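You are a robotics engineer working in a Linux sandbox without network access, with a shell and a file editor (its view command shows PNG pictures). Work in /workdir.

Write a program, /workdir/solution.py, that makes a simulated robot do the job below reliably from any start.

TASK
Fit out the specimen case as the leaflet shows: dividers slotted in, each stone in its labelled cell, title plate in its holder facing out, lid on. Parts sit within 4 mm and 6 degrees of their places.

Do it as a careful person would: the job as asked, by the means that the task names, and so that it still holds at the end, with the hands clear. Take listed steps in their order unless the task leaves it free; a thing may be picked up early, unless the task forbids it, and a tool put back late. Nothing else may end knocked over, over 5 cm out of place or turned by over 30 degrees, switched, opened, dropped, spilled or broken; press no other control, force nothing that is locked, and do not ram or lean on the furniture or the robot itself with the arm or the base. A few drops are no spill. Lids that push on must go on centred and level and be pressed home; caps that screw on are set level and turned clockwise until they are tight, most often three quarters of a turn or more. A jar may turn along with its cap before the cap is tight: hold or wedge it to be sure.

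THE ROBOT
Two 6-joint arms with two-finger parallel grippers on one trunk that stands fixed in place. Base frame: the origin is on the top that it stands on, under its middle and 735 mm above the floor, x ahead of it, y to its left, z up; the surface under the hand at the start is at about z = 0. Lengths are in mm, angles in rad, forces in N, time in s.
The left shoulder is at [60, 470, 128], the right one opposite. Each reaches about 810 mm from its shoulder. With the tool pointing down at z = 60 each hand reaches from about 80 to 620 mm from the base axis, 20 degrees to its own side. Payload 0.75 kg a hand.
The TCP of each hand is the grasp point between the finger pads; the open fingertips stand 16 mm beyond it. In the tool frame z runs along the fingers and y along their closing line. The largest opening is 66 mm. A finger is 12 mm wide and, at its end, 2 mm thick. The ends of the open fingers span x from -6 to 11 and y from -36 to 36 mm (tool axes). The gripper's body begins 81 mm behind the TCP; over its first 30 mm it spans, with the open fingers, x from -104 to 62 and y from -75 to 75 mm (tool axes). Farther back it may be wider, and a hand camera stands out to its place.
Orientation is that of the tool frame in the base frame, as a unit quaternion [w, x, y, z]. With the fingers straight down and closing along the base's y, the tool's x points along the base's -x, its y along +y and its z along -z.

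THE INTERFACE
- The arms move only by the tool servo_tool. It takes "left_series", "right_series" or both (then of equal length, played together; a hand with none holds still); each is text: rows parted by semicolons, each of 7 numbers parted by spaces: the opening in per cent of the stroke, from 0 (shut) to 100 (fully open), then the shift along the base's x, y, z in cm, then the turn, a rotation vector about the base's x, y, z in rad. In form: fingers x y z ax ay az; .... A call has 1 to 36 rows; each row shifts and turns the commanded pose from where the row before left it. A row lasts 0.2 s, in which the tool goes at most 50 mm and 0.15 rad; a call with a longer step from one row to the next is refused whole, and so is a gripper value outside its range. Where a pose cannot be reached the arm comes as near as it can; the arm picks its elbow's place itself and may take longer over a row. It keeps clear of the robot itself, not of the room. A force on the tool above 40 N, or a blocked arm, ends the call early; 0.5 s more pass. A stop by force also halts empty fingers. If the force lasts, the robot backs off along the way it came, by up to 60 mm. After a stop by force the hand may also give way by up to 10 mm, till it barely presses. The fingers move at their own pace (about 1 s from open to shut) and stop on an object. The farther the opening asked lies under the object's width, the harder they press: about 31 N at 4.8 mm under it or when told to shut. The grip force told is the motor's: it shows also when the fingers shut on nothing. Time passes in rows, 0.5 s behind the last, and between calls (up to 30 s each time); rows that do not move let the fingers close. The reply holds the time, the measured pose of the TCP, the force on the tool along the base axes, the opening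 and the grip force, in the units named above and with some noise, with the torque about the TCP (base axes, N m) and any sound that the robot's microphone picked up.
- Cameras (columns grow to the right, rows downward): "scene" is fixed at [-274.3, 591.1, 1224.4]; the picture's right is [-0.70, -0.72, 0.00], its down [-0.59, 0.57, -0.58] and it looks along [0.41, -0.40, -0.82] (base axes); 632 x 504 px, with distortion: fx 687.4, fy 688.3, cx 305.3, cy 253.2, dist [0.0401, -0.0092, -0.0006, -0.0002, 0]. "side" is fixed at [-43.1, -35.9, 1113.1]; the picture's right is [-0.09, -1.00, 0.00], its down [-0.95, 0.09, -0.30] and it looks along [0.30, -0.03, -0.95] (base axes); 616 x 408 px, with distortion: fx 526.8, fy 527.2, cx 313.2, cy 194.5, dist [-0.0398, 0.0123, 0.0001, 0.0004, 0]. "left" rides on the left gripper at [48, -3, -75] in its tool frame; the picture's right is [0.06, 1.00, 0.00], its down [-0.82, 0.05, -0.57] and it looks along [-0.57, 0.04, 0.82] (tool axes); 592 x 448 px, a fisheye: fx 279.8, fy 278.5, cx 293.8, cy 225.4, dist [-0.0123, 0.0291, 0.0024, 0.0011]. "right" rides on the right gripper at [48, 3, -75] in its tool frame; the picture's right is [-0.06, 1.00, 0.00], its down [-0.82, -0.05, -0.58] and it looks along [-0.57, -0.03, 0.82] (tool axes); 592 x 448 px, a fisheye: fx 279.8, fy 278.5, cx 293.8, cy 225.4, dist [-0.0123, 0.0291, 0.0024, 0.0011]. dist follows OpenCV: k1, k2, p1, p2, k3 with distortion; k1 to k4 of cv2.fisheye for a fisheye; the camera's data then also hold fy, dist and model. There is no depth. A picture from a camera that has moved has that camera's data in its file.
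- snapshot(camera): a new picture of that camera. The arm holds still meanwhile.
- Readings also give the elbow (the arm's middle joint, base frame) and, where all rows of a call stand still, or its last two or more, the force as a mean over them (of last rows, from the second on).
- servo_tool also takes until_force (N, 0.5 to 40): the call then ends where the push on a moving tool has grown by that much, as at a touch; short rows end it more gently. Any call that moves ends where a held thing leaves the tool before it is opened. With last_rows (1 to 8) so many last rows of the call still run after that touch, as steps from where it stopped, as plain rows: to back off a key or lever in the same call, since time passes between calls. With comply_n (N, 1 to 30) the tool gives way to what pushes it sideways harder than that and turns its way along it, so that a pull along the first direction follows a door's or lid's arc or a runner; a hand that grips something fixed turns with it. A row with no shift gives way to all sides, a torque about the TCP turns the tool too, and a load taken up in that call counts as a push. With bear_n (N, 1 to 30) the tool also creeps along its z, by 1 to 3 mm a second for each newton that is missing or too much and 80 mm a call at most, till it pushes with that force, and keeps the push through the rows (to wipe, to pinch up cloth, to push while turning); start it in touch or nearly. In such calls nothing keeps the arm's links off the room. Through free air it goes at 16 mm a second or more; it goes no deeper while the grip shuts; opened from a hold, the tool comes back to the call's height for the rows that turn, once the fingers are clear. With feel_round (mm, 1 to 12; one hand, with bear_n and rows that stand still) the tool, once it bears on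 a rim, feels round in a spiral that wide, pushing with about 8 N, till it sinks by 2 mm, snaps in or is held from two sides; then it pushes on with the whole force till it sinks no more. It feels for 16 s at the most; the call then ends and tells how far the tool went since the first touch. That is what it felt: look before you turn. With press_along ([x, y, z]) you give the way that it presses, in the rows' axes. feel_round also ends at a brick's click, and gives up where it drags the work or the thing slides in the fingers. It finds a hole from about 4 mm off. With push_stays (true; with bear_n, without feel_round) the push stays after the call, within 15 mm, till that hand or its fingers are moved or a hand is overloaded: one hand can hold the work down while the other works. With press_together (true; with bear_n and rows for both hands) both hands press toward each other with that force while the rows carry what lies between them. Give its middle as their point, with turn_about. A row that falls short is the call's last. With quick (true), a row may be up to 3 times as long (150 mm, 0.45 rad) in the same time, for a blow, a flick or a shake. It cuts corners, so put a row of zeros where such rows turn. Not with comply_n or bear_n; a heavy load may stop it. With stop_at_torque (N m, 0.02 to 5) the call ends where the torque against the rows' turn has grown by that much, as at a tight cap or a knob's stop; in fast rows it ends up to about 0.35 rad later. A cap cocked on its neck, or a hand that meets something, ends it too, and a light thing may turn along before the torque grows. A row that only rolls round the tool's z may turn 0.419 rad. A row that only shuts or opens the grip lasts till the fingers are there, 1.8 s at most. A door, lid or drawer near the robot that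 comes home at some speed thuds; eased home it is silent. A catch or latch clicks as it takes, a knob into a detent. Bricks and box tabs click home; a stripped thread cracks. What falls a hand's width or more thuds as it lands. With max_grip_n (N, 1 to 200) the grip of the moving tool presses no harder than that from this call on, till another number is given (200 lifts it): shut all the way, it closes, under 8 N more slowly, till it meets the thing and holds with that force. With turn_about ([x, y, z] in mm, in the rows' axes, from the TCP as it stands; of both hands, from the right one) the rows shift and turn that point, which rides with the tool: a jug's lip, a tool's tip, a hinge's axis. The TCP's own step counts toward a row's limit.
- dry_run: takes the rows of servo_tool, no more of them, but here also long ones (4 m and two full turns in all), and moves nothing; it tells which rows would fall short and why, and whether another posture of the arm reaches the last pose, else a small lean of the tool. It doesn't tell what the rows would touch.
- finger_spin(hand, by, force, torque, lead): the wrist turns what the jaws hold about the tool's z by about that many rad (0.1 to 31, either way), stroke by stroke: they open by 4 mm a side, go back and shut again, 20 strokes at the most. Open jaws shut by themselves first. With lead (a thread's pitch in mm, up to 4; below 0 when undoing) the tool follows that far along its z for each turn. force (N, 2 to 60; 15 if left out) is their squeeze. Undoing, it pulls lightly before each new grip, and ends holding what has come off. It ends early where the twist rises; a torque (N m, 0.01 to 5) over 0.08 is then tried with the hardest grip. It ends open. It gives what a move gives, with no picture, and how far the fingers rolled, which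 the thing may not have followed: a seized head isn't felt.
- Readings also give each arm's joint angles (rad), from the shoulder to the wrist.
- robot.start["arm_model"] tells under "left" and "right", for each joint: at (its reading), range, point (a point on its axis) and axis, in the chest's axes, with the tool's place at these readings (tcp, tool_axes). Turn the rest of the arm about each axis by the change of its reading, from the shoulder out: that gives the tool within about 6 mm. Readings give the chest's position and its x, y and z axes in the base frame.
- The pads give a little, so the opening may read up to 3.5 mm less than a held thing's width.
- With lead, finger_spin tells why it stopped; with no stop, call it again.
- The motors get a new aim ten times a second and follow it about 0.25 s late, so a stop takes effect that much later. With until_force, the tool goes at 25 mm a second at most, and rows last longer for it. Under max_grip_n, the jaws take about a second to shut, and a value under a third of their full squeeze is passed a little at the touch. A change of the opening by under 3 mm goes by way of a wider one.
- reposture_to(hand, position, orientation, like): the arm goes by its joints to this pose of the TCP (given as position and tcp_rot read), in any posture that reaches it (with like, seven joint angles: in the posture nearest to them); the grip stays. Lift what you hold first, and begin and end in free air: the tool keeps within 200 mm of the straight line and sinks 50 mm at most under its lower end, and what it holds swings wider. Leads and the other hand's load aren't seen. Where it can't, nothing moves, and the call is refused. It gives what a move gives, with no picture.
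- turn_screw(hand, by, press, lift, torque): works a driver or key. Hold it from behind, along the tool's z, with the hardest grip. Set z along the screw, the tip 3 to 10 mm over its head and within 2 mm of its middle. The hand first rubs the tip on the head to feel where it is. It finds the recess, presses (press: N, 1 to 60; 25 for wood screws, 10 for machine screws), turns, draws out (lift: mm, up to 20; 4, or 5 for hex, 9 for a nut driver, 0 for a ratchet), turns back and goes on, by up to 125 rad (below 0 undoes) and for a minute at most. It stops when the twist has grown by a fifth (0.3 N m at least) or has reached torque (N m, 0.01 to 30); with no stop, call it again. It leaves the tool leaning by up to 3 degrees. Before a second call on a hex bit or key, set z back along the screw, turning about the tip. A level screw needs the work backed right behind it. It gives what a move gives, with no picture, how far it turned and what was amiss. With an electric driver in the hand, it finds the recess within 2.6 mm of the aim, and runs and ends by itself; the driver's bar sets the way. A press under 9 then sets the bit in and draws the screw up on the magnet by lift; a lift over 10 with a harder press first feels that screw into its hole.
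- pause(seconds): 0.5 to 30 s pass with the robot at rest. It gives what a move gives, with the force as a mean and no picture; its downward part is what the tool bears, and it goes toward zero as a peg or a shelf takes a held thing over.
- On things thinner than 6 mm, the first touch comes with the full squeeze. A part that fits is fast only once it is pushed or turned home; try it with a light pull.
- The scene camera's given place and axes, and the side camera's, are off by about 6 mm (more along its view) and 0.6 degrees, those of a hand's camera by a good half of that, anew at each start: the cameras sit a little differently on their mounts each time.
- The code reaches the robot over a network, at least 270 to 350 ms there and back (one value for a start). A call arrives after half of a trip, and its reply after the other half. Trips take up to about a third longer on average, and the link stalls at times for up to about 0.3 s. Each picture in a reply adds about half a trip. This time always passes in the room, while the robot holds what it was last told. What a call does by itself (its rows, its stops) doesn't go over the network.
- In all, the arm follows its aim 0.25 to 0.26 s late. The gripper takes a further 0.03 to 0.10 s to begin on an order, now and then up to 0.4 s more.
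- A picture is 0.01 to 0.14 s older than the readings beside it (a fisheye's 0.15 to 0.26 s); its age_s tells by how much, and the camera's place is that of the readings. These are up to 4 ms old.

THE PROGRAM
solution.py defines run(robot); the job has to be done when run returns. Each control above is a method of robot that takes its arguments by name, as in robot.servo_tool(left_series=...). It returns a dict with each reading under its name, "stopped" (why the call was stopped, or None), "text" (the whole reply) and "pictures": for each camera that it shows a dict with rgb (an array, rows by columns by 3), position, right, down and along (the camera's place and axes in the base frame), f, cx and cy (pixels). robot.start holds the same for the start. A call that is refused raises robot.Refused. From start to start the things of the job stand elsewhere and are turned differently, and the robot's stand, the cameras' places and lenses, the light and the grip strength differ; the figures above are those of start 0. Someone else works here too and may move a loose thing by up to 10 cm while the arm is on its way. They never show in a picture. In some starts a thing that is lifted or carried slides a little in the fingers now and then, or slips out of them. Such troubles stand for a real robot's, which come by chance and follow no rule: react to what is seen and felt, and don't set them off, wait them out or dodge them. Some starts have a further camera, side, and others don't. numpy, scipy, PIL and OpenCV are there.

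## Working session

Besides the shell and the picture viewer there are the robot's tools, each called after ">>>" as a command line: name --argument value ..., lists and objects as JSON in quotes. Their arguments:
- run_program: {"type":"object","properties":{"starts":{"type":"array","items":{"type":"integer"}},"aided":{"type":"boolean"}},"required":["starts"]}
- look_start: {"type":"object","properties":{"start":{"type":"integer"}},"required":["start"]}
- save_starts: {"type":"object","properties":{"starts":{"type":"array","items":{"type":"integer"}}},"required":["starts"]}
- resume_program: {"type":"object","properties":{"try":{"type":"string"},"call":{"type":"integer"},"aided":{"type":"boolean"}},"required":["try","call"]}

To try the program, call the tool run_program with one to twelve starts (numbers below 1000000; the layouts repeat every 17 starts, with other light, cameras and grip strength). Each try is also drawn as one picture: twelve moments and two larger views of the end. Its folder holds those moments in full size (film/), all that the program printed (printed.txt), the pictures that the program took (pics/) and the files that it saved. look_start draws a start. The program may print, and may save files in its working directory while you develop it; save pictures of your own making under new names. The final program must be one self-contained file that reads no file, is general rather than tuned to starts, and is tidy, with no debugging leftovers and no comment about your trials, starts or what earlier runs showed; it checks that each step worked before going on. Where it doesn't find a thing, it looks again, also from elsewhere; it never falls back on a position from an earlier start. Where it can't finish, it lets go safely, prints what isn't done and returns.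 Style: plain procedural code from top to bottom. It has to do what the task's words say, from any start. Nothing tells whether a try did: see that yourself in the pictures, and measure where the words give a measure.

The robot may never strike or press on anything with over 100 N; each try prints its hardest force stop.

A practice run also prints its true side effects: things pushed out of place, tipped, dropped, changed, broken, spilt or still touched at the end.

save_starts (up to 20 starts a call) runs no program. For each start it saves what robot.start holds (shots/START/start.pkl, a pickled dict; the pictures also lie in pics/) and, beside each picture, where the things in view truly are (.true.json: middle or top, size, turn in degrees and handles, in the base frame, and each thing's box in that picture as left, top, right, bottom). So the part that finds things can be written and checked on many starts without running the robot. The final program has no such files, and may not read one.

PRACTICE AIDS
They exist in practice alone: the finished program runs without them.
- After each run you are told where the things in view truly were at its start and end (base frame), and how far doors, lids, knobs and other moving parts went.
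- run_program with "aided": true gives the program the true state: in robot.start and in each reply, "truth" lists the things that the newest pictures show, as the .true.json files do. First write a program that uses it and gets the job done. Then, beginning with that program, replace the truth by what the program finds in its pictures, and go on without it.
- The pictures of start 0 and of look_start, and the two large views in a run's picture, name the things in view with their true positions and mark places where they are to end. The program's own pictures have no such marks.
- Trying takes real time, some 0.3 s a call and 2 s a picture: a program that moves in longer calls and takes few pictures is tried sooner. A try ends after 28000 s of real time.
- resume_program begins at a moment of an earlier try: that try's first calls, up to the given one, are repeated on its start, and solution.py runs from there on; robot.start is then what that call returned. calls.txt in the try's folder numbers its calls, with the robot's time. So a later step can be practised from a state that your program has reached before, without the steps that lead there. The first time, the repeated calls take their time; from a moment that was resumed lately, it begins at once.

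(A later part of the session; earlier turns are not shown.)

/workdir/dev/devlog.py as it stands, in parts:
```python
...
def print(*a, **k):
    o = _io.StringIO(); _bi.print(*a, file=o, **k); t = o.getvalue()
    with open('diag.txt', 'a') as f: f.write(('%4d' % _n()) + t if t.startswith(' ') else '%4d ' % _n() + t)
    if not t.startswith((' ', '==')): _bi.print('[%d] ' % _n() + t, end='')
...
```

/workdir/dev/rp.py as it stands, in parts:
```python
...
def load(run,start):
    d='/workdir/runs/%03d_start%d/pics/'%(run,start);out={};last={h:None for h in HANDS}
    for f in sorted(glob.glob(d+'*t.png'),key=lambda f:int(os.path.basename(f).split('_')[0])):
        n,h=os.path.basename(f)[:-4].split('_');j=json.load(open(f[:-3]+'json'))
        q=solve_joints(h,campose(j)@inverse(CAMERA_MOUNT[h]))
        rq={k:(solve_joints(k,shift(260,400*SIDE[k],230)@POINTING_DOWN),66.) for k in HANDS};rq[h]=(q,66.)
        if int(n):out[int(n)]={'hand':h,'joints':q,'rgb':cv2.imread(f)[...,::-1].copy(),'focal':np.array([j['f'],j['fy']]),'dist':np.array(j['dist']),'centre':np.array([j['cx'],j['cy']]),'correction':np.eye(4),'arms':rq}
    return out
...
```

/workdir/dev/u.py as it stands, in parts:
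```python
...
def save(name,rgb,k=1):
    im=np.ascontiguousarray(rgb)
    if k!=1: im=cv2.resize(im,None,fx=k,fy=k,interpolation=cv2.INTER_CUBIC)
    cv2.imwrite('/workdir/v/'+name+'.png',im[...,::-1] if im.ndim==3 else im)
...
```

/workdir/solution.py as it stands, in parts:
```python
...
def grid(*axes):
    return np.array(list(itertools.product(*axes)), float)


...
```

>>> run_program --starts '[240,241,242,243,244,245,246,247,248,249]'

```text
start 240: the program ran to its end; ended at 1407 s after 560 calls; force stops 0; side effects: none; picture: runs/031_start240/film.png
truly, at the start (base frame, mm): specimen case middle [397.0, 50.0, 35.0], turned -90.0 degrees; short divider middle [520.0, -250.0, 22.0], turned -90.0 degrees; short divider middle [480.0, -250.0, 22.0], turned -90.0 degrees; short divider middle [440.0, -250.0, 22.0], turned -90.0 degrees; long divider middle [250.0, 345.0, 22.0], turned -90.0 degrees; long divider middle [305.0, 345.0, 22.0], turned -90.0 degrees; amethyst cluster middle [408.0, -428.0, 14.0], turned 49.0 degrees; pyrite cube middle [348.0, -481.0, 13.0], turned -102.0 degrees; malachite pebble middle [624.0, -264.0, 11.0], turned -7.0 degrees; quartz crystal middle [337.0, -278.0, 19.0], turned -93.0 degrees; jasper pebble middle [478.0, -384.0, 21.0], turned -157.0 degrees; fossil ammonite middle [247.0, 178.0, 17.0], turned 97.0 degrees; sodalite stone middle [378.0, -210.0, 22.0], turned -168.0 degrees; sulphur lump middle [233.0, -441.0, 13.0], turned 22.0 degrees; obsidian stone middle [144.0, -53.0, 11.0], turned -156.0 degrees; rose quartz middle [164.0, -369.0, 13.0], turned -42.0 degrees
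truly, at the end (base frame, mm): specimen case middle [397.0, 50.0, 35.0], turned -90.0 degrees; short divider middle [400.0, -12.0, 32.0], turned 0.0 degrees; short divider middle [400.0, 50.0, 32.0], turned 180.0 degrees; short divider middle [401.0, 112.0, 32.0], turned 0.0 degrees; long divider middle [431.0, 50.0, 32.0], turned 90.0 degrees; long divider middle [370.0, 50.0, 32.0], turned -90.0 degrees; amethyst cluster middle [465.0, 143.0, 33.0], turned -130.0 degrees; pyrite cube middle [463.0, 81.0, 32.0], turned 45.0 degrees; malachite pebble middle [461.0, 18.0, 30.0], turned 44.0 degrees; quartz crystal middle [464.0, -43.0, 29.0], turned -114.0 degrees; jasper pebble middle [401.0, 145.0, 31.0], turned -83.0 degrees; fossil ammonite middle [403.0, 81.0, 27.0], turned 122.0 degrees; sodalite stone middle [401.0, 18.0, 32.0], turned -155.0 degrees; sulphur lump middle [401.0, -43.0, 32.0], turned -79.0 degrees; obsidian stone middle [338.0, 144.0, 31.0], turned 178.0 degrees; rose quartz middle [340.0, 83.0, 32.0], turned -161.0 degrees
first long divider: the first long divider does not go into its slots
ammonite: the ammonite has slipped out of the fingers
obsidian: the obsidian has slipped out of the fingers
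The case is fitted out and closed.

start 241: the program ran to its end; ended at 1268 s after 508 calls; force stops 0; side effects: none; picture: runs/031_start241/film.png
truly, at the start (base frame, mm): specimen case middle [402.0, -115.0, 35.0], turned -4.0 degrees; short divider middle [520.0, -350.0, 22.0], turned -90.0 degrees; short divider middle [480.0, -350.0, 22.0], turned -90.0 degrees; short divider middle [440.0, -350.0, 22.0], turned -90.0 degrees; long divider middle [250.0, 245.0, 22.0], turned -90.0 degrees; long divider middle [305.0, 245.0, 22.0], turned -90.0 degrees; amethyst cluster middle [179.0, -185.0, 14.0], turned -31.0 degrees; pyrite cube middle [207.0, -448.0, 17.0], turned -119.0 degrees; malachite pebble middle [150.0, -114.0, 11.0], turned -108.0 degrees; quartz crystal middle [164.0, 49.0, 10.0], turned -40.0 degrees; jasper pebble middle [389.0, -412.0, 21.0], turned -149.0 degrees; fossil ammonite middle [214.0, -380.0, 15.0], turned -111.0 degrees; sodalite stone middle [159.0, -334.0, 13.0], turned -92.0 degrees; sulphur lump middle [579.0, -376.0, 13.0], turned -62.0 degrees; obsidian stone middle [366.0, -538.0, 11.0], turned 165.0 degrees; rose quartz middle [392.0, -266.0, 22.0], turned 72.0 degrees
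truly, at the end (base frame, mm): specimen case middle [402.0, -115.0, 35.0], turned -4.0 degrees; short divider middle [402.0, -112.0, 32.0], turned -94.0 degrees; short divider middle [464.0, -116.0, 32.0], turned -94.0 degrees; short divider middle [340.0, -108.0, 32.0], turned -94.0 degrees; long divider middle [400.0, -143.0, 32.0], turned 176.0 degrees; long divider middle [404.0, -81.0, 32.0], turned -4.0 degrees; amethyst cluster middle [313.0, -44.0, 33.0], turned -41.0 degrees; pyrite cube middle [373.0, -52.0, 32.0], turned -137.0 degrees; malachite pebble middle [437.0, -53.0, 30.0], turned 84.0 degrees; quartz crystal middle [498.0, -56.0, 29.0], turned 39.0 degrees; jasper pebble middle [309.0, -106.0, 31.0], turned 177.0 degrees; fossil ammonite middle [373.0, -109.0, 27.0], turned -80.0 degrees; sodalite stone middle [433.0, -112.0, 32.0], turned -21.0 degrees; sulphur lump middle [495.0, -118.0, 32.0], turned 8.0 degrees; obsidian stone middle [305.0, -168.0, 30.0], turned -138.0 degrees; rose quartz middle [367.0, -171.0, 32.0], turned 103.0 degrees
carnelian: the fingers did not close on the carnelian
The case is fitted out and closed.

start 242: the program ran to its end; ended at 1554 s after 610 calls; force stops 0; side effects: none; picture: runs/031_start242/film.png
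truly, at the start (base frame, mm): specimen case middle [397.0, 50.0, 35.0], turned -90.0 degrees; short divider middle [520.0, -250.0, 22.0], turned -90.0 degrees; short divider middle [480.0, -250.0, 22.0], turned -90.0 degrees; short divider middle [440.0, -250.0, 22.0], turned -90.0 degrees; long divider middle [250.0, 345.0, 22.0], turned -90.0 degrees; long divider middle [305.0, 345.0, 22.0], turned -90.0 degrees; amethyst cluster middle [633.0, -200.0, 14.0], turned 72.0 degrees; pyrite cube middle [128.0, -193.0, 13.0], turned 16.0 degrees; malachite pebble middle [681.0, -307.0, 11.0], turned -127.0 degrees; quartz crystal middle [130.0, -118.0, 10.0], turned -122.0 degrees; jasper pebble middle [388.0, -300.0, 21.0], turned -34.0 degrees; fossil ammonite middle [289.0, -134.0, 17.0], turned 26.0 degrees; sodalite stone middle [378.0, -210.0, 22.0], turned -168.0 degrees; sulphur lump middle [244.0, 75.0, 22.0], turned -91.0 degrees; obsidian stone middle [637.0, -251.0, 11.0], turned 2.0 degrees; rose quartz middle [390.0, -469.0, 13.0], turned -140.0 degrees
truly, at the end (base frame, mm): specimen case middle [397.0, 50.0, 35.0], turned -90.0 degrees; short divider middle [400.0, -11.0, 32.0], turned 0.0 degrees; short divider middle [400.0, 113.0, 32.0], turned 0.0 degrees; short divider middle [400.0, 50.0, 32.0], turned -180.0 degrees; long divider middle [431.0, 50.0, 32.0], turned 90.0 degrees; long divider middle [369.0, 50.0, 32.0], turned -90.0 degrees; amethyst cluster middle [463.0, 142.0, 33.0], turned 67.0 degrees; pyrite cube middle [460.0, 81.0, 32.0], turned 99.0 degrees; malachite pebble middle [463.0, 19.0, 30.0], turned -135.0 degrees; quartz crystal middle [464.0, -41.0, 29.0], turned -112.0 degrees; jasper pebble middle [400.0, 144.0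, 31.0], turned -94.0 degrees; fossil ammonite middle [400.0, 81.0, 27.0], turned -6.0 degrees; sodalite stone middle [401.0, 19.0, 32.0], turned -154.0 degrees; sulphur lump middle [400.0, -42.0, 32.0], turned -86.0 degrees; obsidian stone middle [337.0, 144.0, 30.0], turned 140.0 degrees; rose quartz middle [341.0, 81.0, 32.0], turned 128.0 degrees
The case is fitted out and closed.

start 243: the program ran to its end; ended at 1356 s after 513 calls; force stops 0; side effects: none; picture: runs/031_start243/film.png
truly, at the start (base frame, mm): specimen case middle [397.0, 50.0, 35.0], turned -90.0 degrees; short divider middle [520.0, -250.0, 22.0], turned -90.0 degrees; short divider middle [480.0, -250.0, 22.0], turned -90.0 degrees; short divider middle [440.0, -250.0, 22.0], turned -90.0 degrees; long divider middle [250.0, 345.0, 22.0], turned -90.0 degrees; long divider middle [305.0, 345.0, 22.0], turned -90.0 degrees; amethyst cluster middle [575.0, -239.0, 14.0], turned -102.0 degrees; pyrite cube middle [170.0, -68.0, 13.0], turned 124.0 degrees; malachite pebble middle [78.0, -311.0, 11.0], turned 97.0 degrees; quartz crystal middle [254.0, -332.0, 19.0], turned 162.0 degrees; jasper pebble middle [340.0, -461.0, 12.0], turned -114.0 degrees; fossil ammonite middle [170.0, 204.0, 8.0], turned -80.0 degrees; sodalite stone middle [40.0, -216.0, 13.0], turned 100.0 degrees; sulphur lump middle [354.0, -146.0, 22.0], turned -169.0 degrees; obsidian stone middle [417.0, -445.0, 11.0], turned 75.0 degrees; rose quartz middle [146.0, -188.0, 13.0], turned -146.0 degrees
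truly, at the end (base frame, mm): specimen case middle [397.0, 50.0, 35.0], turned -90.0 degrees; short divider middle [400.0, -12.0, 32.0], turned 0.0 degrees; short divider middle [400.0, 50.0, 32.0], turned 180.0 degrees; short divider middle [400.0, 112.0, 32.0], turned 0.0 degrees; long divider middle [369.0, 50.0, 32.0], turned -90.0 degrees; long divider middle [431.0, 50.0, 32.0], turned 90.0 degrees; amethyst cluster middle [463.0, 144.0, 33.0], turned 50.0 degrees; pyrite cube middle [459.0, 80.0, 32.0], turned 180.0 degrees; malachite pebble middle [463.0, 18.0, 30.0], turned 176.0 degrees; quartz crystal middle [462.0, -44.0, 29.0], turned -112.0 degrees; jasper pebble middle [402.0, 143.0, 31.0], turned -93.0 degrees; fossil ammonite middle [398.0, 81.0, 27.0], turned -33.0 degrees; sodalite stone middle [399.0, 18.0, 32.0], turned 26.0 degrees; sulphur lump middle [398.0, -44.0, 32.0], turned 90.0 degrees; obsidian stone middle [339.0, 143.0, 30.0], turned 142.0 degrees; rose quartz middle [339.0, 83.0, 32.0], turned -154.0 degrees
lid: the lid has slipped out of the fingers
The case is fitted out and closed.

start 244: the program ran to its end; ended at 1322 s after 522 calls; force stops 0; side effects: none; picture: runs/031_start244/film.png
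truly, at the start (base frame, mm): specimen case middle [353.0, 90.0, 35.0], turned -5.0 degrees; short divider middle [470.0, -250.0, 22.0], turned -90.0 degrees; short divider middle [430.0, -250.0, 22.0], turned -90.0 degrees; short divider middle [390.0, -250.0, 22.0], turned -90.0 degrees; long divider middle [200.0, 345.0, 22.0], turned -90.0 degrees; long divider middle [255.0, 345.0, 22.0], turned -90.0 degrees; amethyst cluster middle [256.0, -66.0, 23.0], turned -161.0 degrees; pyrite cube middle [324.0, -144.0, 22.0], turned 43.0 degrees; malachite pebble middle [106.0, 65.0, 11.0], turned -10.0 degrees; quartz crystal middle [265.0, -437.0, 10.0], turned 156.0 degrees; jasper pebble middle [404.0, -92.0, 21.0], turned -1.0 degrees; fossil ammonite middle [195.0, -206.0, 17.0], turned 121.0 degrees; sodalite stone middle [328.0, -210.0, 22.0], turned -168.0 degrees; sulphur lump middle [67.0, 159.0, 13.0], turned -162.0 degrees; obsidian stone middle [175.0, 43.0, 20.0], turned -22.0 degrees; rose quartz middle [127.0, -325.0, 13.0], turned 151.0 degrees
truly, at the end (base frame, mm): specimen case middle [353.0, 90.0, 35.0], turned -5.0 degrees; short divider middle [291.0, 98.0, 32.0], turned -95.0 degrees; short divider middle [415.0, 88.0, 32.0], turned -95.0 degrees; short divider middle [353.0, 93.0, 32.0], turned 85.0 degrees; long divider middle [350.0, 62.0, 32.0], turned 175.0 degrees; long divider middle [356.0, 124.0, 32.0], turned -5.0 degrees; amethyst cluster middle [265.0, 162.0, 33.0], turned 137.0 degrees; pyrite cube middle [327.0, 158.0, 32.0], turned 90.0 degrees; malachite pebble middle [390.0, 153.0, 30.0], turned 82.0 degrees; quartz crystal middle [452.0, 145.0, 29.0], turned -95.0 degrees; jasper pebble middle [260.0, 101.0, 31.0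], turned 128.0 degrees; fossil ammonite middle [322.0, 96.0, 27.0], turned 71.0 degrees; sodalite stone middle [383.0, 92.0, 32.0], turned 65.0 degrees; sulphur lump middle [444.0, 85.0, 32.0], turned -176.0 degrees; obsidian stone middle [256.0, 39.0, 30.0], turned -8.0 degrees; rose quartz middle [319.0, 36.0, 32.0], turned 97.0 degrees
rose quartz: the rose quartz is not where it was
The case is fitted out and closed.

start 245: the program ran to its end; ended at 1465 s after 548 calls; force stops 0; side effects: none; picture: runs/031_start245/film.png
truly, at the start (base frame, mm): specimen case middle [397.0, 50.0, 35.0], turned -90.0 degrees; short divider middle [520.0, -250.0, 22.0], turned -90.0 degrees; short divider middle [480.0, -250.0, 22.0], turned -90.0 degrees; short divider middle [440.0, -250.0, 22.0], turned -90.0 degrees; long divider middle [250.0, 345.0, 22.0], turned -90.0 degrees; long divider middle [305.0, 345.0, 22.0], turned -90.0 degrees; amethyst cluster middle [385.0, -352.0, 23.0], turned -45.0 degrees; pyrite cube middle [195.0, -357.0, 12.0], turned -78.0 degrees; malachite pebble middle [591.0, -234.0, 11.0], turned -146.0 degrees; quartz crystal middle [201.0, -54.0, 10.0], turned 107.0 degrees; jasper pebble middle [364.0, -275.0, 21.0], turned 128.0 degrees; fossil ammonite middle [350.0, -143.0, 17.0], turned 144.0 degrees; sodalite stone middle [169.0, 12.0, 13.0], turned -153.0 degrees; sulphur lump middle [266.0, -335.0, 22.0], turned -154.0 degrees; obsidian stone middle [341.0, -463.0, 11.0], turned 111.0 degrees; rose quartz middle [411.0, -468.0, 13.0], turned -151.0 degrees
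truly, at the end (base frame, mm): specimen case middle [397.0, 50.0, 35.0], turned -90.0 degrees; short divider middle [400.0, -12.0, 32.0], turned 0.0 degrees; short divider middle [400.0, 112.0, 32.0], turned 0.0 degrees; short divider middle [400.0, 50.0, 32.0], turned -180.0 degrees; long divider middle [431.0, 50.0, 32.0], turned -90.0 degrees; long divider middle [369.0, 50.0, 32.0], turned -90.0 degrees; amethyst cluster middle [462.0, 144.0, 33.0], turned -129.0 degrees; pyrite cube middle [458.0, 80.0, 31.0], turned -92.0 degrees; malachite pebble middle [463.0, 19.0, 30.0], turned -132.0 degrees; quartz crystal middle [464.0, -43.0, 29.0], turned 133.0 degrees; jasper pebble middle [398.0, 143.0, 31.0], turned -92.0 degrees; fossil ammonite middle [399.0, 80.0, 27.0], turned -172.0 degrees; sodalite stone middle [401.0, 20.0, 32.0], turned -108.0 degrees; sulphur lump middle [401.0, -43.0, 32.0], turned -79.0 degrees; obsidian stone middle [339.0, 144.0, 30.0], turned 141.0 degrees; rose quartz middle [338.0, 80.0, 32.0], turned -7.0 degrees
The case is fitted out and closed.

start 246: the program ran to its end; ended at 1335 s after 518 calls; force stops 0; side effects: none; picture: runs/031_start246/film.png
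truly, at the start (base frame, mm): specimen case middle [397.0, -50.0, 35.0], turned -90.0 degrees; short divider middle [520.0, -350.0, 22.0], turned -90.0 degrees; short divider middle [480.0, -350.0, 22.0], turned -90.0 degrees; short divider middle [440.0, -350.0, 22.0], turned -90.0 degrees; long divider middle [250.0, 245.0, 22.0], turned -90.0 degrees; long divider middle [305.0, 245.0, 22.0], turned -90.0 degrees; amethyst cluster middle [137.0, -112.0, 14.0], turned -102.0 degrees; pyrite cube middle [446.0, -228.0, 22.0], turned -86.0 degrees; malachite pebble middle [100.0, -282.0, 11.0], turned -83.0 degrees; quartz crystal middle [206.0, -271.0, 10.0], turned -95.0 degrees; jasper pebble middle [231.0, -547.0, 12.0], turned -37.0 degrees; fossil ammonite middle [161.0, -187.0, 8.0], turned -60.0 degrees; sodalite stone middle [378.0, -310.0, 22.0], turned -168.0 degrees; sulphur lump middle [248.0, -11.0, 22.0], turned -172.0 degrees; obsidian stone middle [399.0, -378.0, 20.0], turned 32.0 degrees; rose quartz middle [676.0, -310.0, 13.0], turned 4.0 degrees
truly, at the end (base frame, mm): specimen case middle [397.0, -50.0, 35.0], turned -90.0 degrees; short divider middle [400.0, -112.0, 32.0], turned 0.0 degrees; short divider middle [400.0, -50.0, 32.0], turned 0.0 degrees; short divider middle [400.0, 12.0, 32.0], turned 0.0 degrees; long divider middle [431.0, -50.0, 32.0], turned 90.0 degrees; long divider middle [369.0, -50.0, 32.0], turned 90.0 degrees; amethyst cluster middle [463.0, 44.0, 33.0], turned -58.0 degrees; pyrite cube middle [462.0, -20.0, 32.0], turned -135.0 degrees; malachite pebble middle [462.0, -79.0, 30.0], turned -1.0 degrees; quartz crystal middle [463.0, -142.0, 29.0], turned 45.0 degrees; jasper pebble middle [401.0,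 43.0, 31.0], turned -90.0 degrees; fossil ammonite middle [399.0, -19.0, 27.0], turned -148.0 degrees; sodalite stone middle [402.0, -82.0, 32.0], turned -108.0 degrees; sulphur lump middle [399.0, -141.0, 32.0], turned 96.0 degrees; obsidian stone middle [337.0, 42.0, 30.0], turned 31.0 degrees; rose quartz middle [336.0, -18.0, 32.0], turned -22.0 degrees
first long divider: the first long divider does not go into its slots
The case is fitted out and closed.

start 247: the program ran to its end; ended at 1550 s after 589 calls; force stops 0; side effects: none; picture: runs/031_start247/film.png
truly, at the start (base frame, mm): specimen case middle [397.0, 50.0, 35.0], turned -90.0 degrees; short divider middle [520.0, -250.0, 22.0], turned -90.0 degrees; short divider middle [480.0, -250.0, 22.0], turned -90.0 degrees; short divider middle [440.0, -250.0, 22.0], turned -90.0 degrees; long divider middle [250.0, 345.0, 22.0], turned -90.0 degrees; long divider middle [305.0, 345.0, 22.0], turned -90.0 degrees; amethyst cluster middle [206.0, -29.0, 18.0], turned -178.0 degrees; pyrite cube middle [341.0, -118.0, 22.0], turned -36.0 degrees; malachite pebble middle [211.0, -287.0, 17.0], turned -22.0 degrees; quartz crystal middle [285.0, -205.0, 19.0], turned -136.0 degrees; jasper pebble middle [394.0, -451.0, 12.0], turned 157.0 degrees; fossil ammonite middle [171.0, -365.0, 8.0], turned 159.0 degrees; sodalite stone middle [161.0, 23.0, 13.0], turned -43.0 degrees; sulphur lump middle [172.0, 132.0, 13.0], turned 34.0 degrees; obsidian stone middle [94.0, -147.0, 11.0], turned -166.0 degrees; rose quartz middle [640.0, -267.0, 13.0], turned 137.0 degrees
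truly, at the end (base frame, mm): specimen case middle [397.0, 49.0, 35.0], turned -90.0 degrees; short divider middle [401.0, -13.0, 32.0], turned 0.0 degrees; short divider middle [401.0, 111.0, 32.0], turned 0.0 degrees; short divider middle [400.0, 49.0, 32.0], turned 180.0 degrees; long divider middle [432.0, 49.0, 32.0], turned 90.0 degrees; long divider middle [370.0, 49.0, 32.0], turned -90.0 degrees; amethyst cluster middle [466.0, 144.0, 33.0], turned -127.0 degrees; pyrite cube middle [462.0, 80.0, 32.0], turned -94.0 degrees; malachite pebble middle [462.0, 21.0, 30.0], turned 47.0 degrees; quartz crystal middle [463.0, -42.0, 29.0], turned -112.0 degrees; jasper pebble middle [401.0, 142.0, 31.0], turned -91.0 degrees; fossil ammonite middle [400.0, 80.0, 27.0], turned -176.0 degrees; sodalite stone middle [399.0, 19.0, 32.0], turned 75.0 degrees; sulphur lump middle [401.0, -43.0, 32.0], turned -88.0 degrees; obsidian stone middle [340.0, 143.0, 30.0], turned 140.0 degrees; rose quartz middle [339.0, 79.0, 32.0], turned -85.0 degrees
first long divider: the first long divider does not go into its slots
rose quartz: the rose quartz has slipped out of the fingers
The case is fitted out and closed.

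start 248: the program ran to its end; ended at 1692 s after 645 calls; force stops 0; side effects: none; picture: runs/031_start248/film.png
truly, at the start (base frame, mm): specimen case middle [397.0, 50.0, 35.0], turned -90.0 degrees; short divider middle [520.0, -250.0, 22.0], turned -90.0 degrees; short divider middle [480.0, -250.0, 22.0], turned -90.0 degrees; short divider middle [440.0, -250.0, 22.0], turned -90.0 degrees; long divider middle [250.0, 345.0, 22.0], turned -90.0 degrees; long divider middle [305.0, 345.0, 22.0], turned -90.0 degrees; amethyst cluster middle [119.0, -278.0, 14.0], turned -149.0 degrees; pyrite cube middle [184.0, -339.0, 13.0], turned 156.0 degrees; malachite pebble middle [190.0, 63.0, 11.0], turned -145.0 degrees; quartz crystal middle [144.0, -100.0, 10.0], turned 161.0 degrees; jasper pebble middle [258.0, -450.0, 12.0], turned 49.0 degrees; fossil ammonite middle [151.0, -38.0, 8.0], turned 72.0 degrees; sodalite stone middle [378.0, -210.0, 22.0], turned -168.0 degrees; sulphur lump middle [367.0, -141.0, 22.0], turned -101.0 degrees; obsidian stone middle [249.0, -231.0, 20.0], turned 173.0 degrees; rose quartz middle [353.0, -468.0, 13.0], turned -109.0 degrees
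truly, at the end (base frame, mm): specimen case middle [392.0, 45.0, 35.0], turned -88.0 degrees; short divider middle [398.0, -17.0, 32.0], turned 2.0 degrees; short divider middle [393.0, 107.0, 32.0], turned 2.0 degrees; short divider middle [395.0, 45.0, 32.0], turned 2.0 degrees; long divider middle [426.0, 46.0, 32.0], turned 92.0 degrees; long divider middle [364.0, 44.0, 32.0], turned -88.0 degrees; amethyst cluster middle [453.0, 140.0, 33.0], turned 53.0 degrees; pyrite cube middle [456.0, 78.0, 32.0], turned 38.0 degrees; malachite pebble middle [458.0, 17.0, 30.0], turned 134.0 degrees; quartz crystal middle [460.0, -45.0, 29.0], turned -110.0 degrees; jasper pebble middle [391.0, 138.0, 31.0], turned 95.0 degrees; fossil ammonite middle [395.0, 77.0, 27.0], turned 124.0 degrees; sodalite stone middle [399.0, 12.0, 32.0], turned -150.0 degrees; sulphur lump middle [399.0, -49.0, 32.0], turned -85.0 degrees; obsidian stone middle [330.0, 134.0, 30.0], turned 139.0 degrees; rose quartz middle [331.0, 74.0, 32.0], turned -64.0 degrees
first short divider: the first short divider does not go into its slots
obsidian: the obsidian is not where it was
title plate: the title plate does not go into its holder
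The case is fitted out and closed.

start 249: the program ran to its end; ended at 1541 s after 572 calls; force stops 0; side effects: none; picture: runs/031_start249/film.png
truly, at the start (base frame, mm): specimen case middle [397.0, 50.0, 35.0], turned -90.0 degrees; short divider middle [520.0, -250.0, 22.0], turned -90.0 degrees; short divider middle [480.0, -250.0, 22.0], turned -90.0 degrees; short divider middle [440.0, -250.0, 22.0], turned -90.0 degrees; long divider middle [250.0, 345.0, 22.0], turned -90.0 degrees; long divider middle [305.0, 345.0, 22.0], turned -90.0 degrees; amethyst cluster middle [64.0, -229.0, 14.0], turned -177.0 degrees; pyrite cube middle [143.0, -13.0, 13.0], turned 34.0 degrees; malachite pebble middle [244.0, 74.0, 20.0], turned -149.0 degrees; quartz crystal middle [626.0, -202.0, 10.0], turned 90.0 degrees; jasper pebble middle [618.0, -276.0, 12.0], turned 142.0 degrees; fossil ammonite middle [383.0, -150.0, 17.0], turned -160.0 degrees; sodalite stone middle [378.0, -210.0, 22.0], turned -168.0 degrees; sulphur lump middle [112.0, -99.0, 13.0], turned -12.0 degrees; obsidian stone middle [148.0, -359.0, 11.0], turned -15.0 degrees; rose quartz middle [306.0, -437.0, 13.0], turned -110.0 degrees
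truly, at the end (base frame, mm): specimen case middle [396.0, 50.0, 35.0], turned -90.0 degrees; short divider middle [400.0, -13.0, 32.0], turned 0.0 degrees; short divider middle [400.0, 49.0, 32.0], turned -180.0 degrees; short divider middle [400.0, 111.0, 32.0], turned 0.0 degrees; long divider middle [431.0, 49.0, 32.0], turned 90.0 degrees; long divider middle [369.0, 50.0, 32.0], turned -90.0 degrees; amethyst cluster middle [461.0, 141.0, 33.0], turned -130.0 degrees; pyrite cube middle [459.0, 81.0, 32.0], turned -180.0 degrees; malachite pebble middle [461.0, 19.0, 30.0], turned 131.0 degrees; quartz crystal middle [462.0, -44.0, 29.0], turned -21.0 degrees; jasper pebble middle [401.0, 143.0, 31.0], turned 89.0 degrees; fossil ammonite middle [400.0, 79.0, 27.0], turned 152.0 degrees; sodalite stone middle [401.0, 17.0, 32.0], turned -154.0 degrees; sulphur lump middle [400.0, -43.0, 32.0], turned -81.0 degrees; obsidian stone middle [336.0, 143.0, 30.0], turned -39.0 degrees; rose quartz middle [339.0, 80.0, 32.0], turned 12.0 degrees
malachite: the fingers did not close on the malachite
lid: the lid is not where it was
lid: the lid does not go in between the walls
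The case is fitted out and closed.
```

```bash
cd /workdir/dev; export OMP_NUM_THREADS=1; cat > t31.py <<'E'
import numpy as np
# case turn, the five dividers, the ten listed stones
T={240:(-90,[(400,-12),(400,50),(401,112),(431,50),(370,50)],[(465,143),(463,81),(461,18),(464,-43),(401,145),(403,81),(401,18),(401,-43),(338,144),(340,83)]),
241:(-4,[(402,-112),(464,-116),(340,-108),(400,-143),(404,-81)],[(313,-44),(373,-52),(437,-53),(498,-56),(309,-106),(373,-109),(433,-112),(495,-118),(305,-168),(367,-171)]),
242:(-90,[(400,-11),(400,113),(400,50),(431,50),(369,50)],[(463,142),(460,81),(463,19),(464,-41),(400,144),(400,81),(401,19),(400,-42),(337,144),(341,81)]),
243:(-90,[(400,-12),(400,50),(400,112),(369,50),(431,50)],[(463,144),(459,80),(463,18),(462,-44),(402,143),(398,81),(399,18),(398,-44),(339,143),(339,83)]),
244:(-5,[(291,98),(415,88),(353,93),(350,62),(356,124)],[(265,162),(327,158),(390,153),(452,145),(260,101),(322,96),(383,92),(444,85),(256,39),(319,36)]),
245:(-90,[(400,-12),(400,112),(400,50),(431,50),(369,50)],[(462,144),(458,80),(463,19),(464,-43),(398,143),(399,80),(401,20),(401,-43),(339,144),(338,80)]),
246:(-90,[(400,-112),(400,-50),(400,12),(431,-50),(369,-50)],[(463,44),(462,-20),(462,-79),(463,-142),(401,43),(399,-19),(402,-82),(399,-141),(337,42),(336,-18)]),
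247:(-90,[(401,-13),(401,111),(400,49),(432,49),(370,49)],[(466,144),(462,80),(462,21),(463,-42),(401,142),(400,80),(399,19),(401,-43),(340,143),(339,79)]),
248:(-88,[(398,-17),(393,107),(395,45),(426,46),(364,44)],[(453,140),(456,78),(458,17),(460,-45),(391,138),(395,77),(399,12),(399,-49),(330,134),(331,74)]),
249:(-90,[(400,-13),(400,49),(400,111),(431,49),(369,50)],[(461,141),(459,81),(461,19),(462,-44),(401,143),(400,79),(401,17),(400,-43),(336,143),(339,80)])}
np.set_printoptions(precision=1,suppress=True,linewidth=150)
for s,(a,D,P) in T.items():
    a=np.radians(a+90);R=np.array([[np.cos(a),-np.sin(a)],[np.sin(a),np.cos(a)]]);c=np.mean(D,0)
    print(s,np.array([np.hypot(*((p-c)@R-(62-62*(i//4),93-62*(i%4)))) for i,p in enumerate(P)]))
E
python t31.py; cat > w8.py <<'E'
"""the picture taken last before the lid is fetched, and the whole last picture"""
import glob,sys,os,json,cv2,numpy as np,u
A=[];B=[]
for d in sorted(glob.glob('/workdir/runs/031_start*')):
    fs=sorted(glob.glob(d+'/pics/*t.png'),key=lambda f:int(os.path.basename(f).split('_')[0]))
    f=[f for f in fs if json.load(open(f[:-3]+'json'))['along'][2]>-0.6][-1]
    for g,L,box,k,flip in ((f,A,np.s_[20:200,150:440],2,-1),(fs[-1],B,np.s_[0:330,70:520],1.1,1)):
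        im=np.uint8(255*(cv2.imread(g)[...,::-1]/255.)**.65)[box][::flip,::flip]
        im=cv2.resize(im,None,fx=k,fy=k,interpolation=cv2.INTER_CUBIC)
        L.append(cv2.putText(im,d[-3:]+' '+os.path.basename(g),(5,20),0,.6,(255,0,255),2))
u.save('b',u.grid(A,3));u.save('c',u.grid(B,4))
E
python w8.py
```

```text
240 [2.6 0.6 1.7 1.6 2.1 2.6 1.2 0.6 1.1 2.6]
241 [0.6 4.7 0.7 1.3 0.5 2.1 2.2 0.5 0.6 0.7]
242 [1.7 2.  1.1 2.6 0.6 0.4 1.1 0.6 1.2 3. ]
243 [1.4 3.2 1.4 1.  2.  2.  1.4 2.2 1.  2.2]
244 [1.2 0.7 1.2 1.9 0.4 0.3 1.9 1.6 1.1 3.1]
245 [1.  4.1 1.  2.  2.  1.4 1.4 1.  1.4 1. ]
246 [1.4 1.  2.  1.4 1.  1.  2.2 2.2 1.4 2.2]
247 [3.8 0.8 3.1 2.  0.2 0.8 2.1 1.  1.6 1. ]
248 [0.9 0.2 0.9 0.9 1.  1.3 3.4 1.2 1.8 1.2]
249 [1.6 3.1 1.3 0.2 1.3 1.2 1.6 0.8 2.2 1. ]
```

View /workdir/v/b.png

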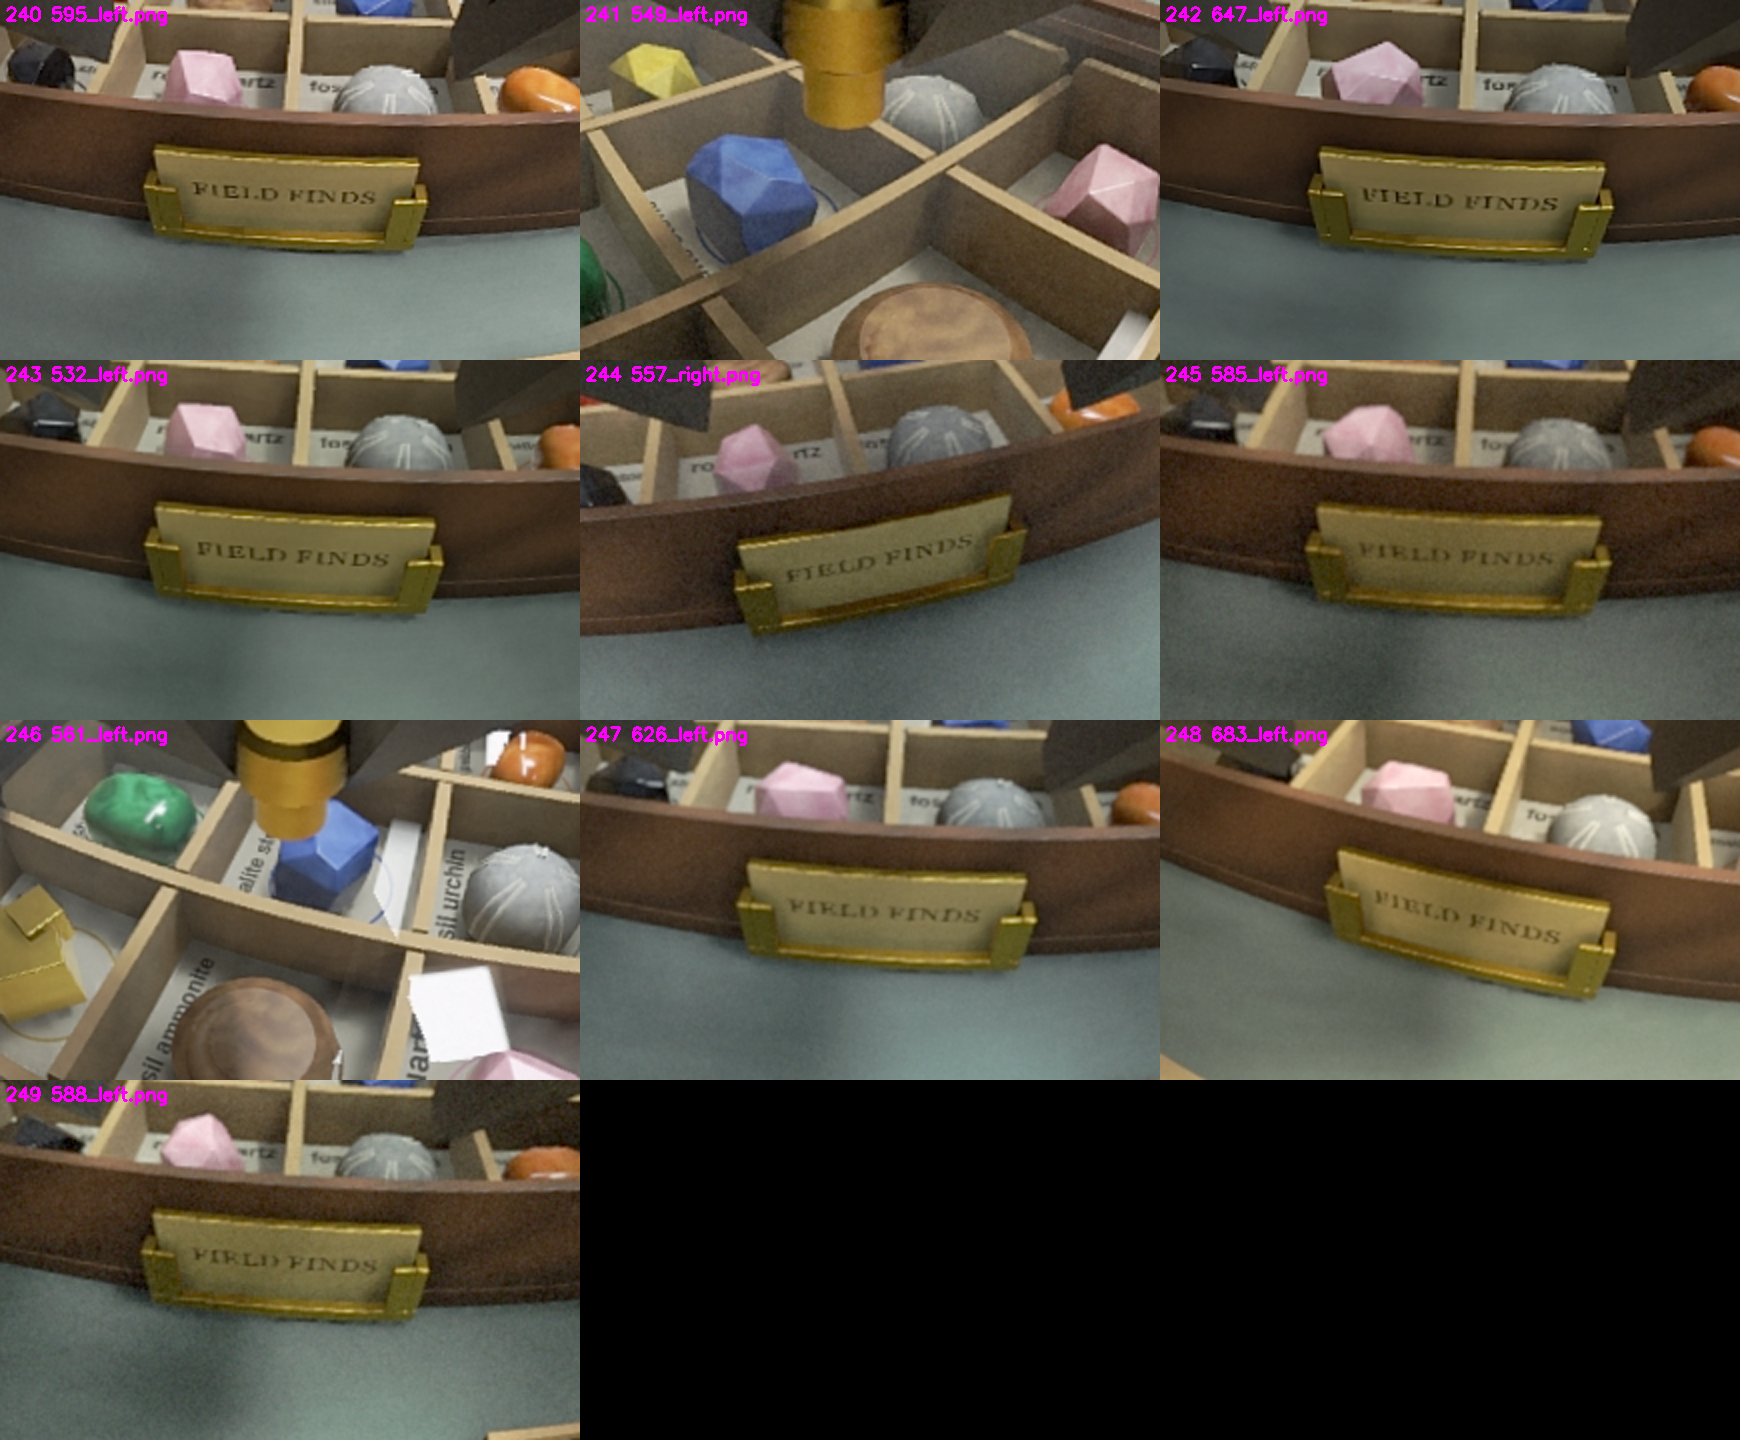

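View /workdir/v/c.png

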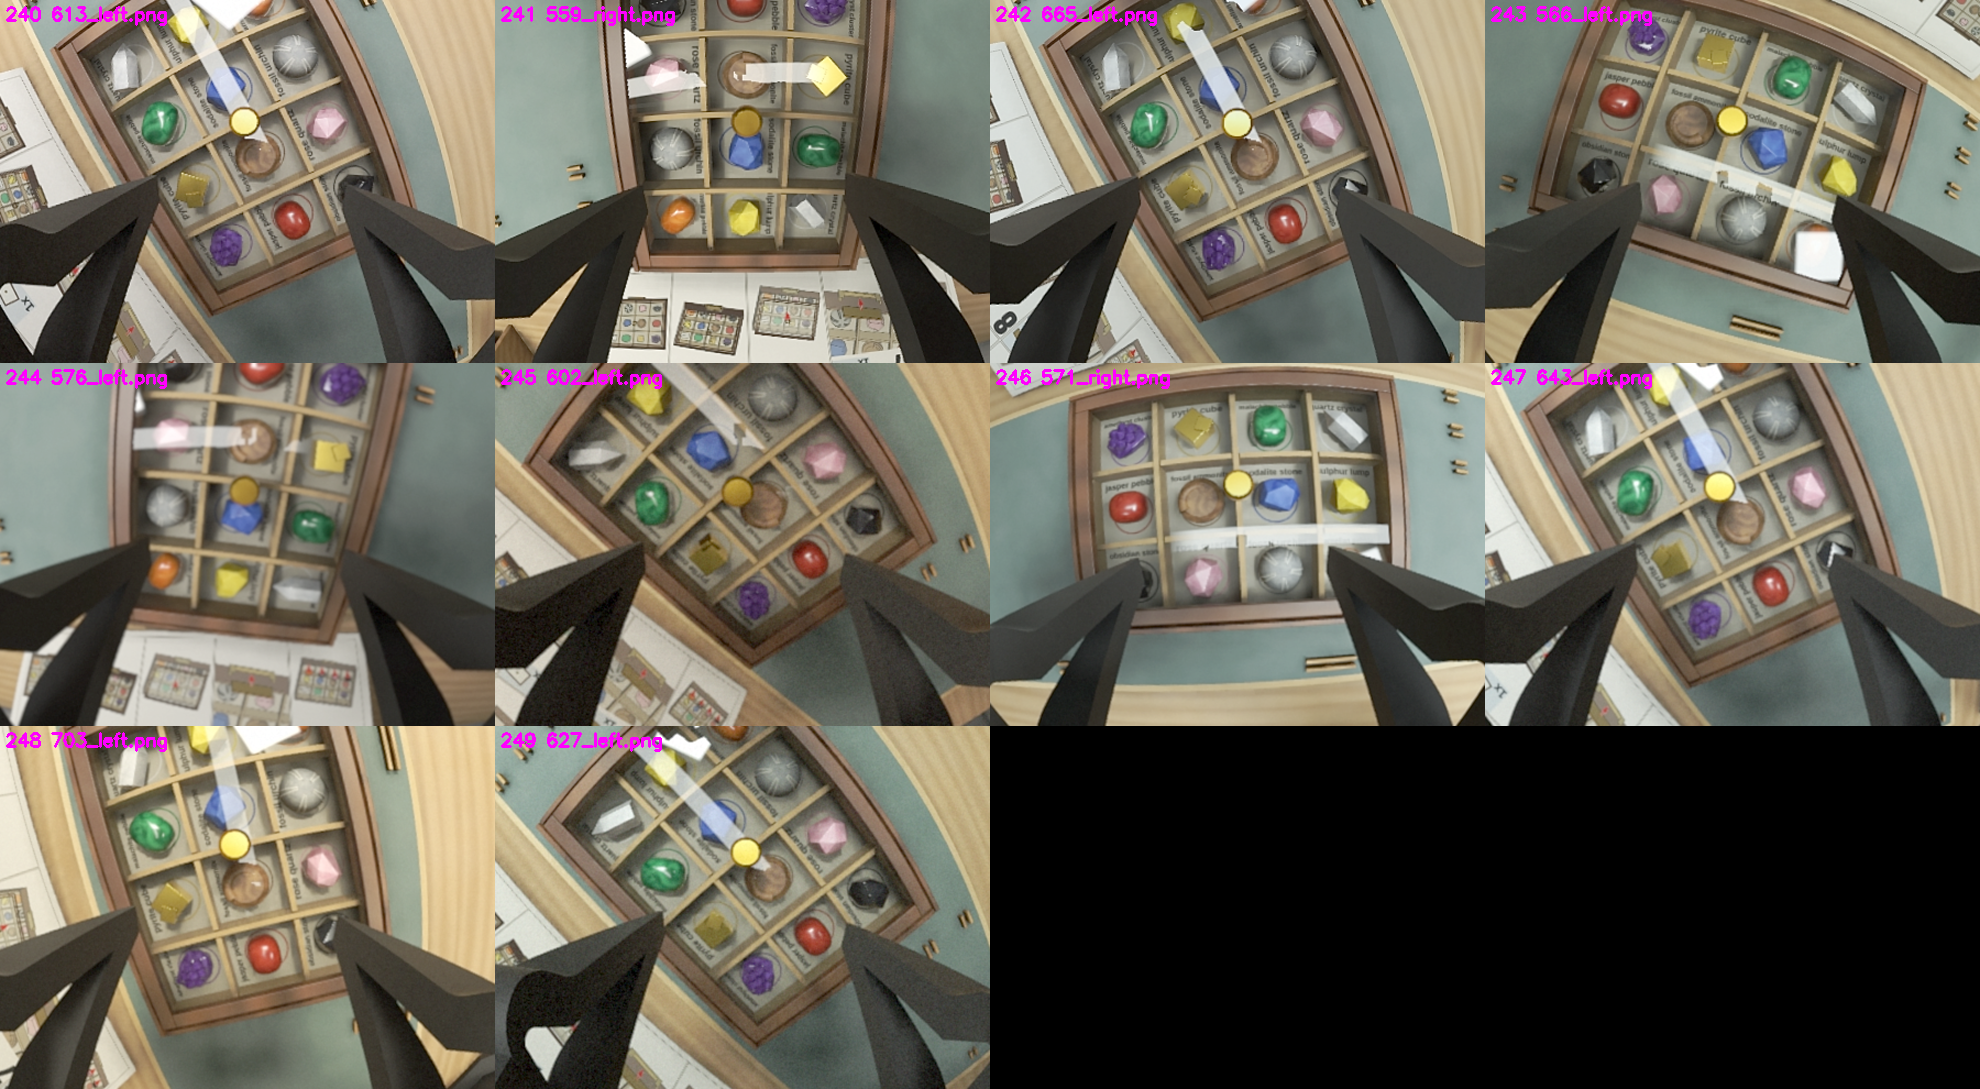

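```bash
cd /workdir/dev; python - <<'E'
import glob,os,json,cv2,numpy as np,u
A=[]
for s in (241,246):
    fs=sorted(glob.glob('/workdir/runs/031_start%d/pics/*t.png'%s),key=lambda f:int(os.path.basename(f).split('_')[0]))
    for f in fs[-5:-2]:
        im=np.uint8(255*(cv2.imread(f)[...,::-1]/255.)**.65)
        A.append(cv2.putText(np.ascontiguousarray(im),str(s)+' '+os.path.basename(f),(5,20),0,.6,(255,0,255),2))
u.save('a',u.grid(A,3))
E
cmp ../solution.py ../solution_031.py
```

```text
(no output)
```

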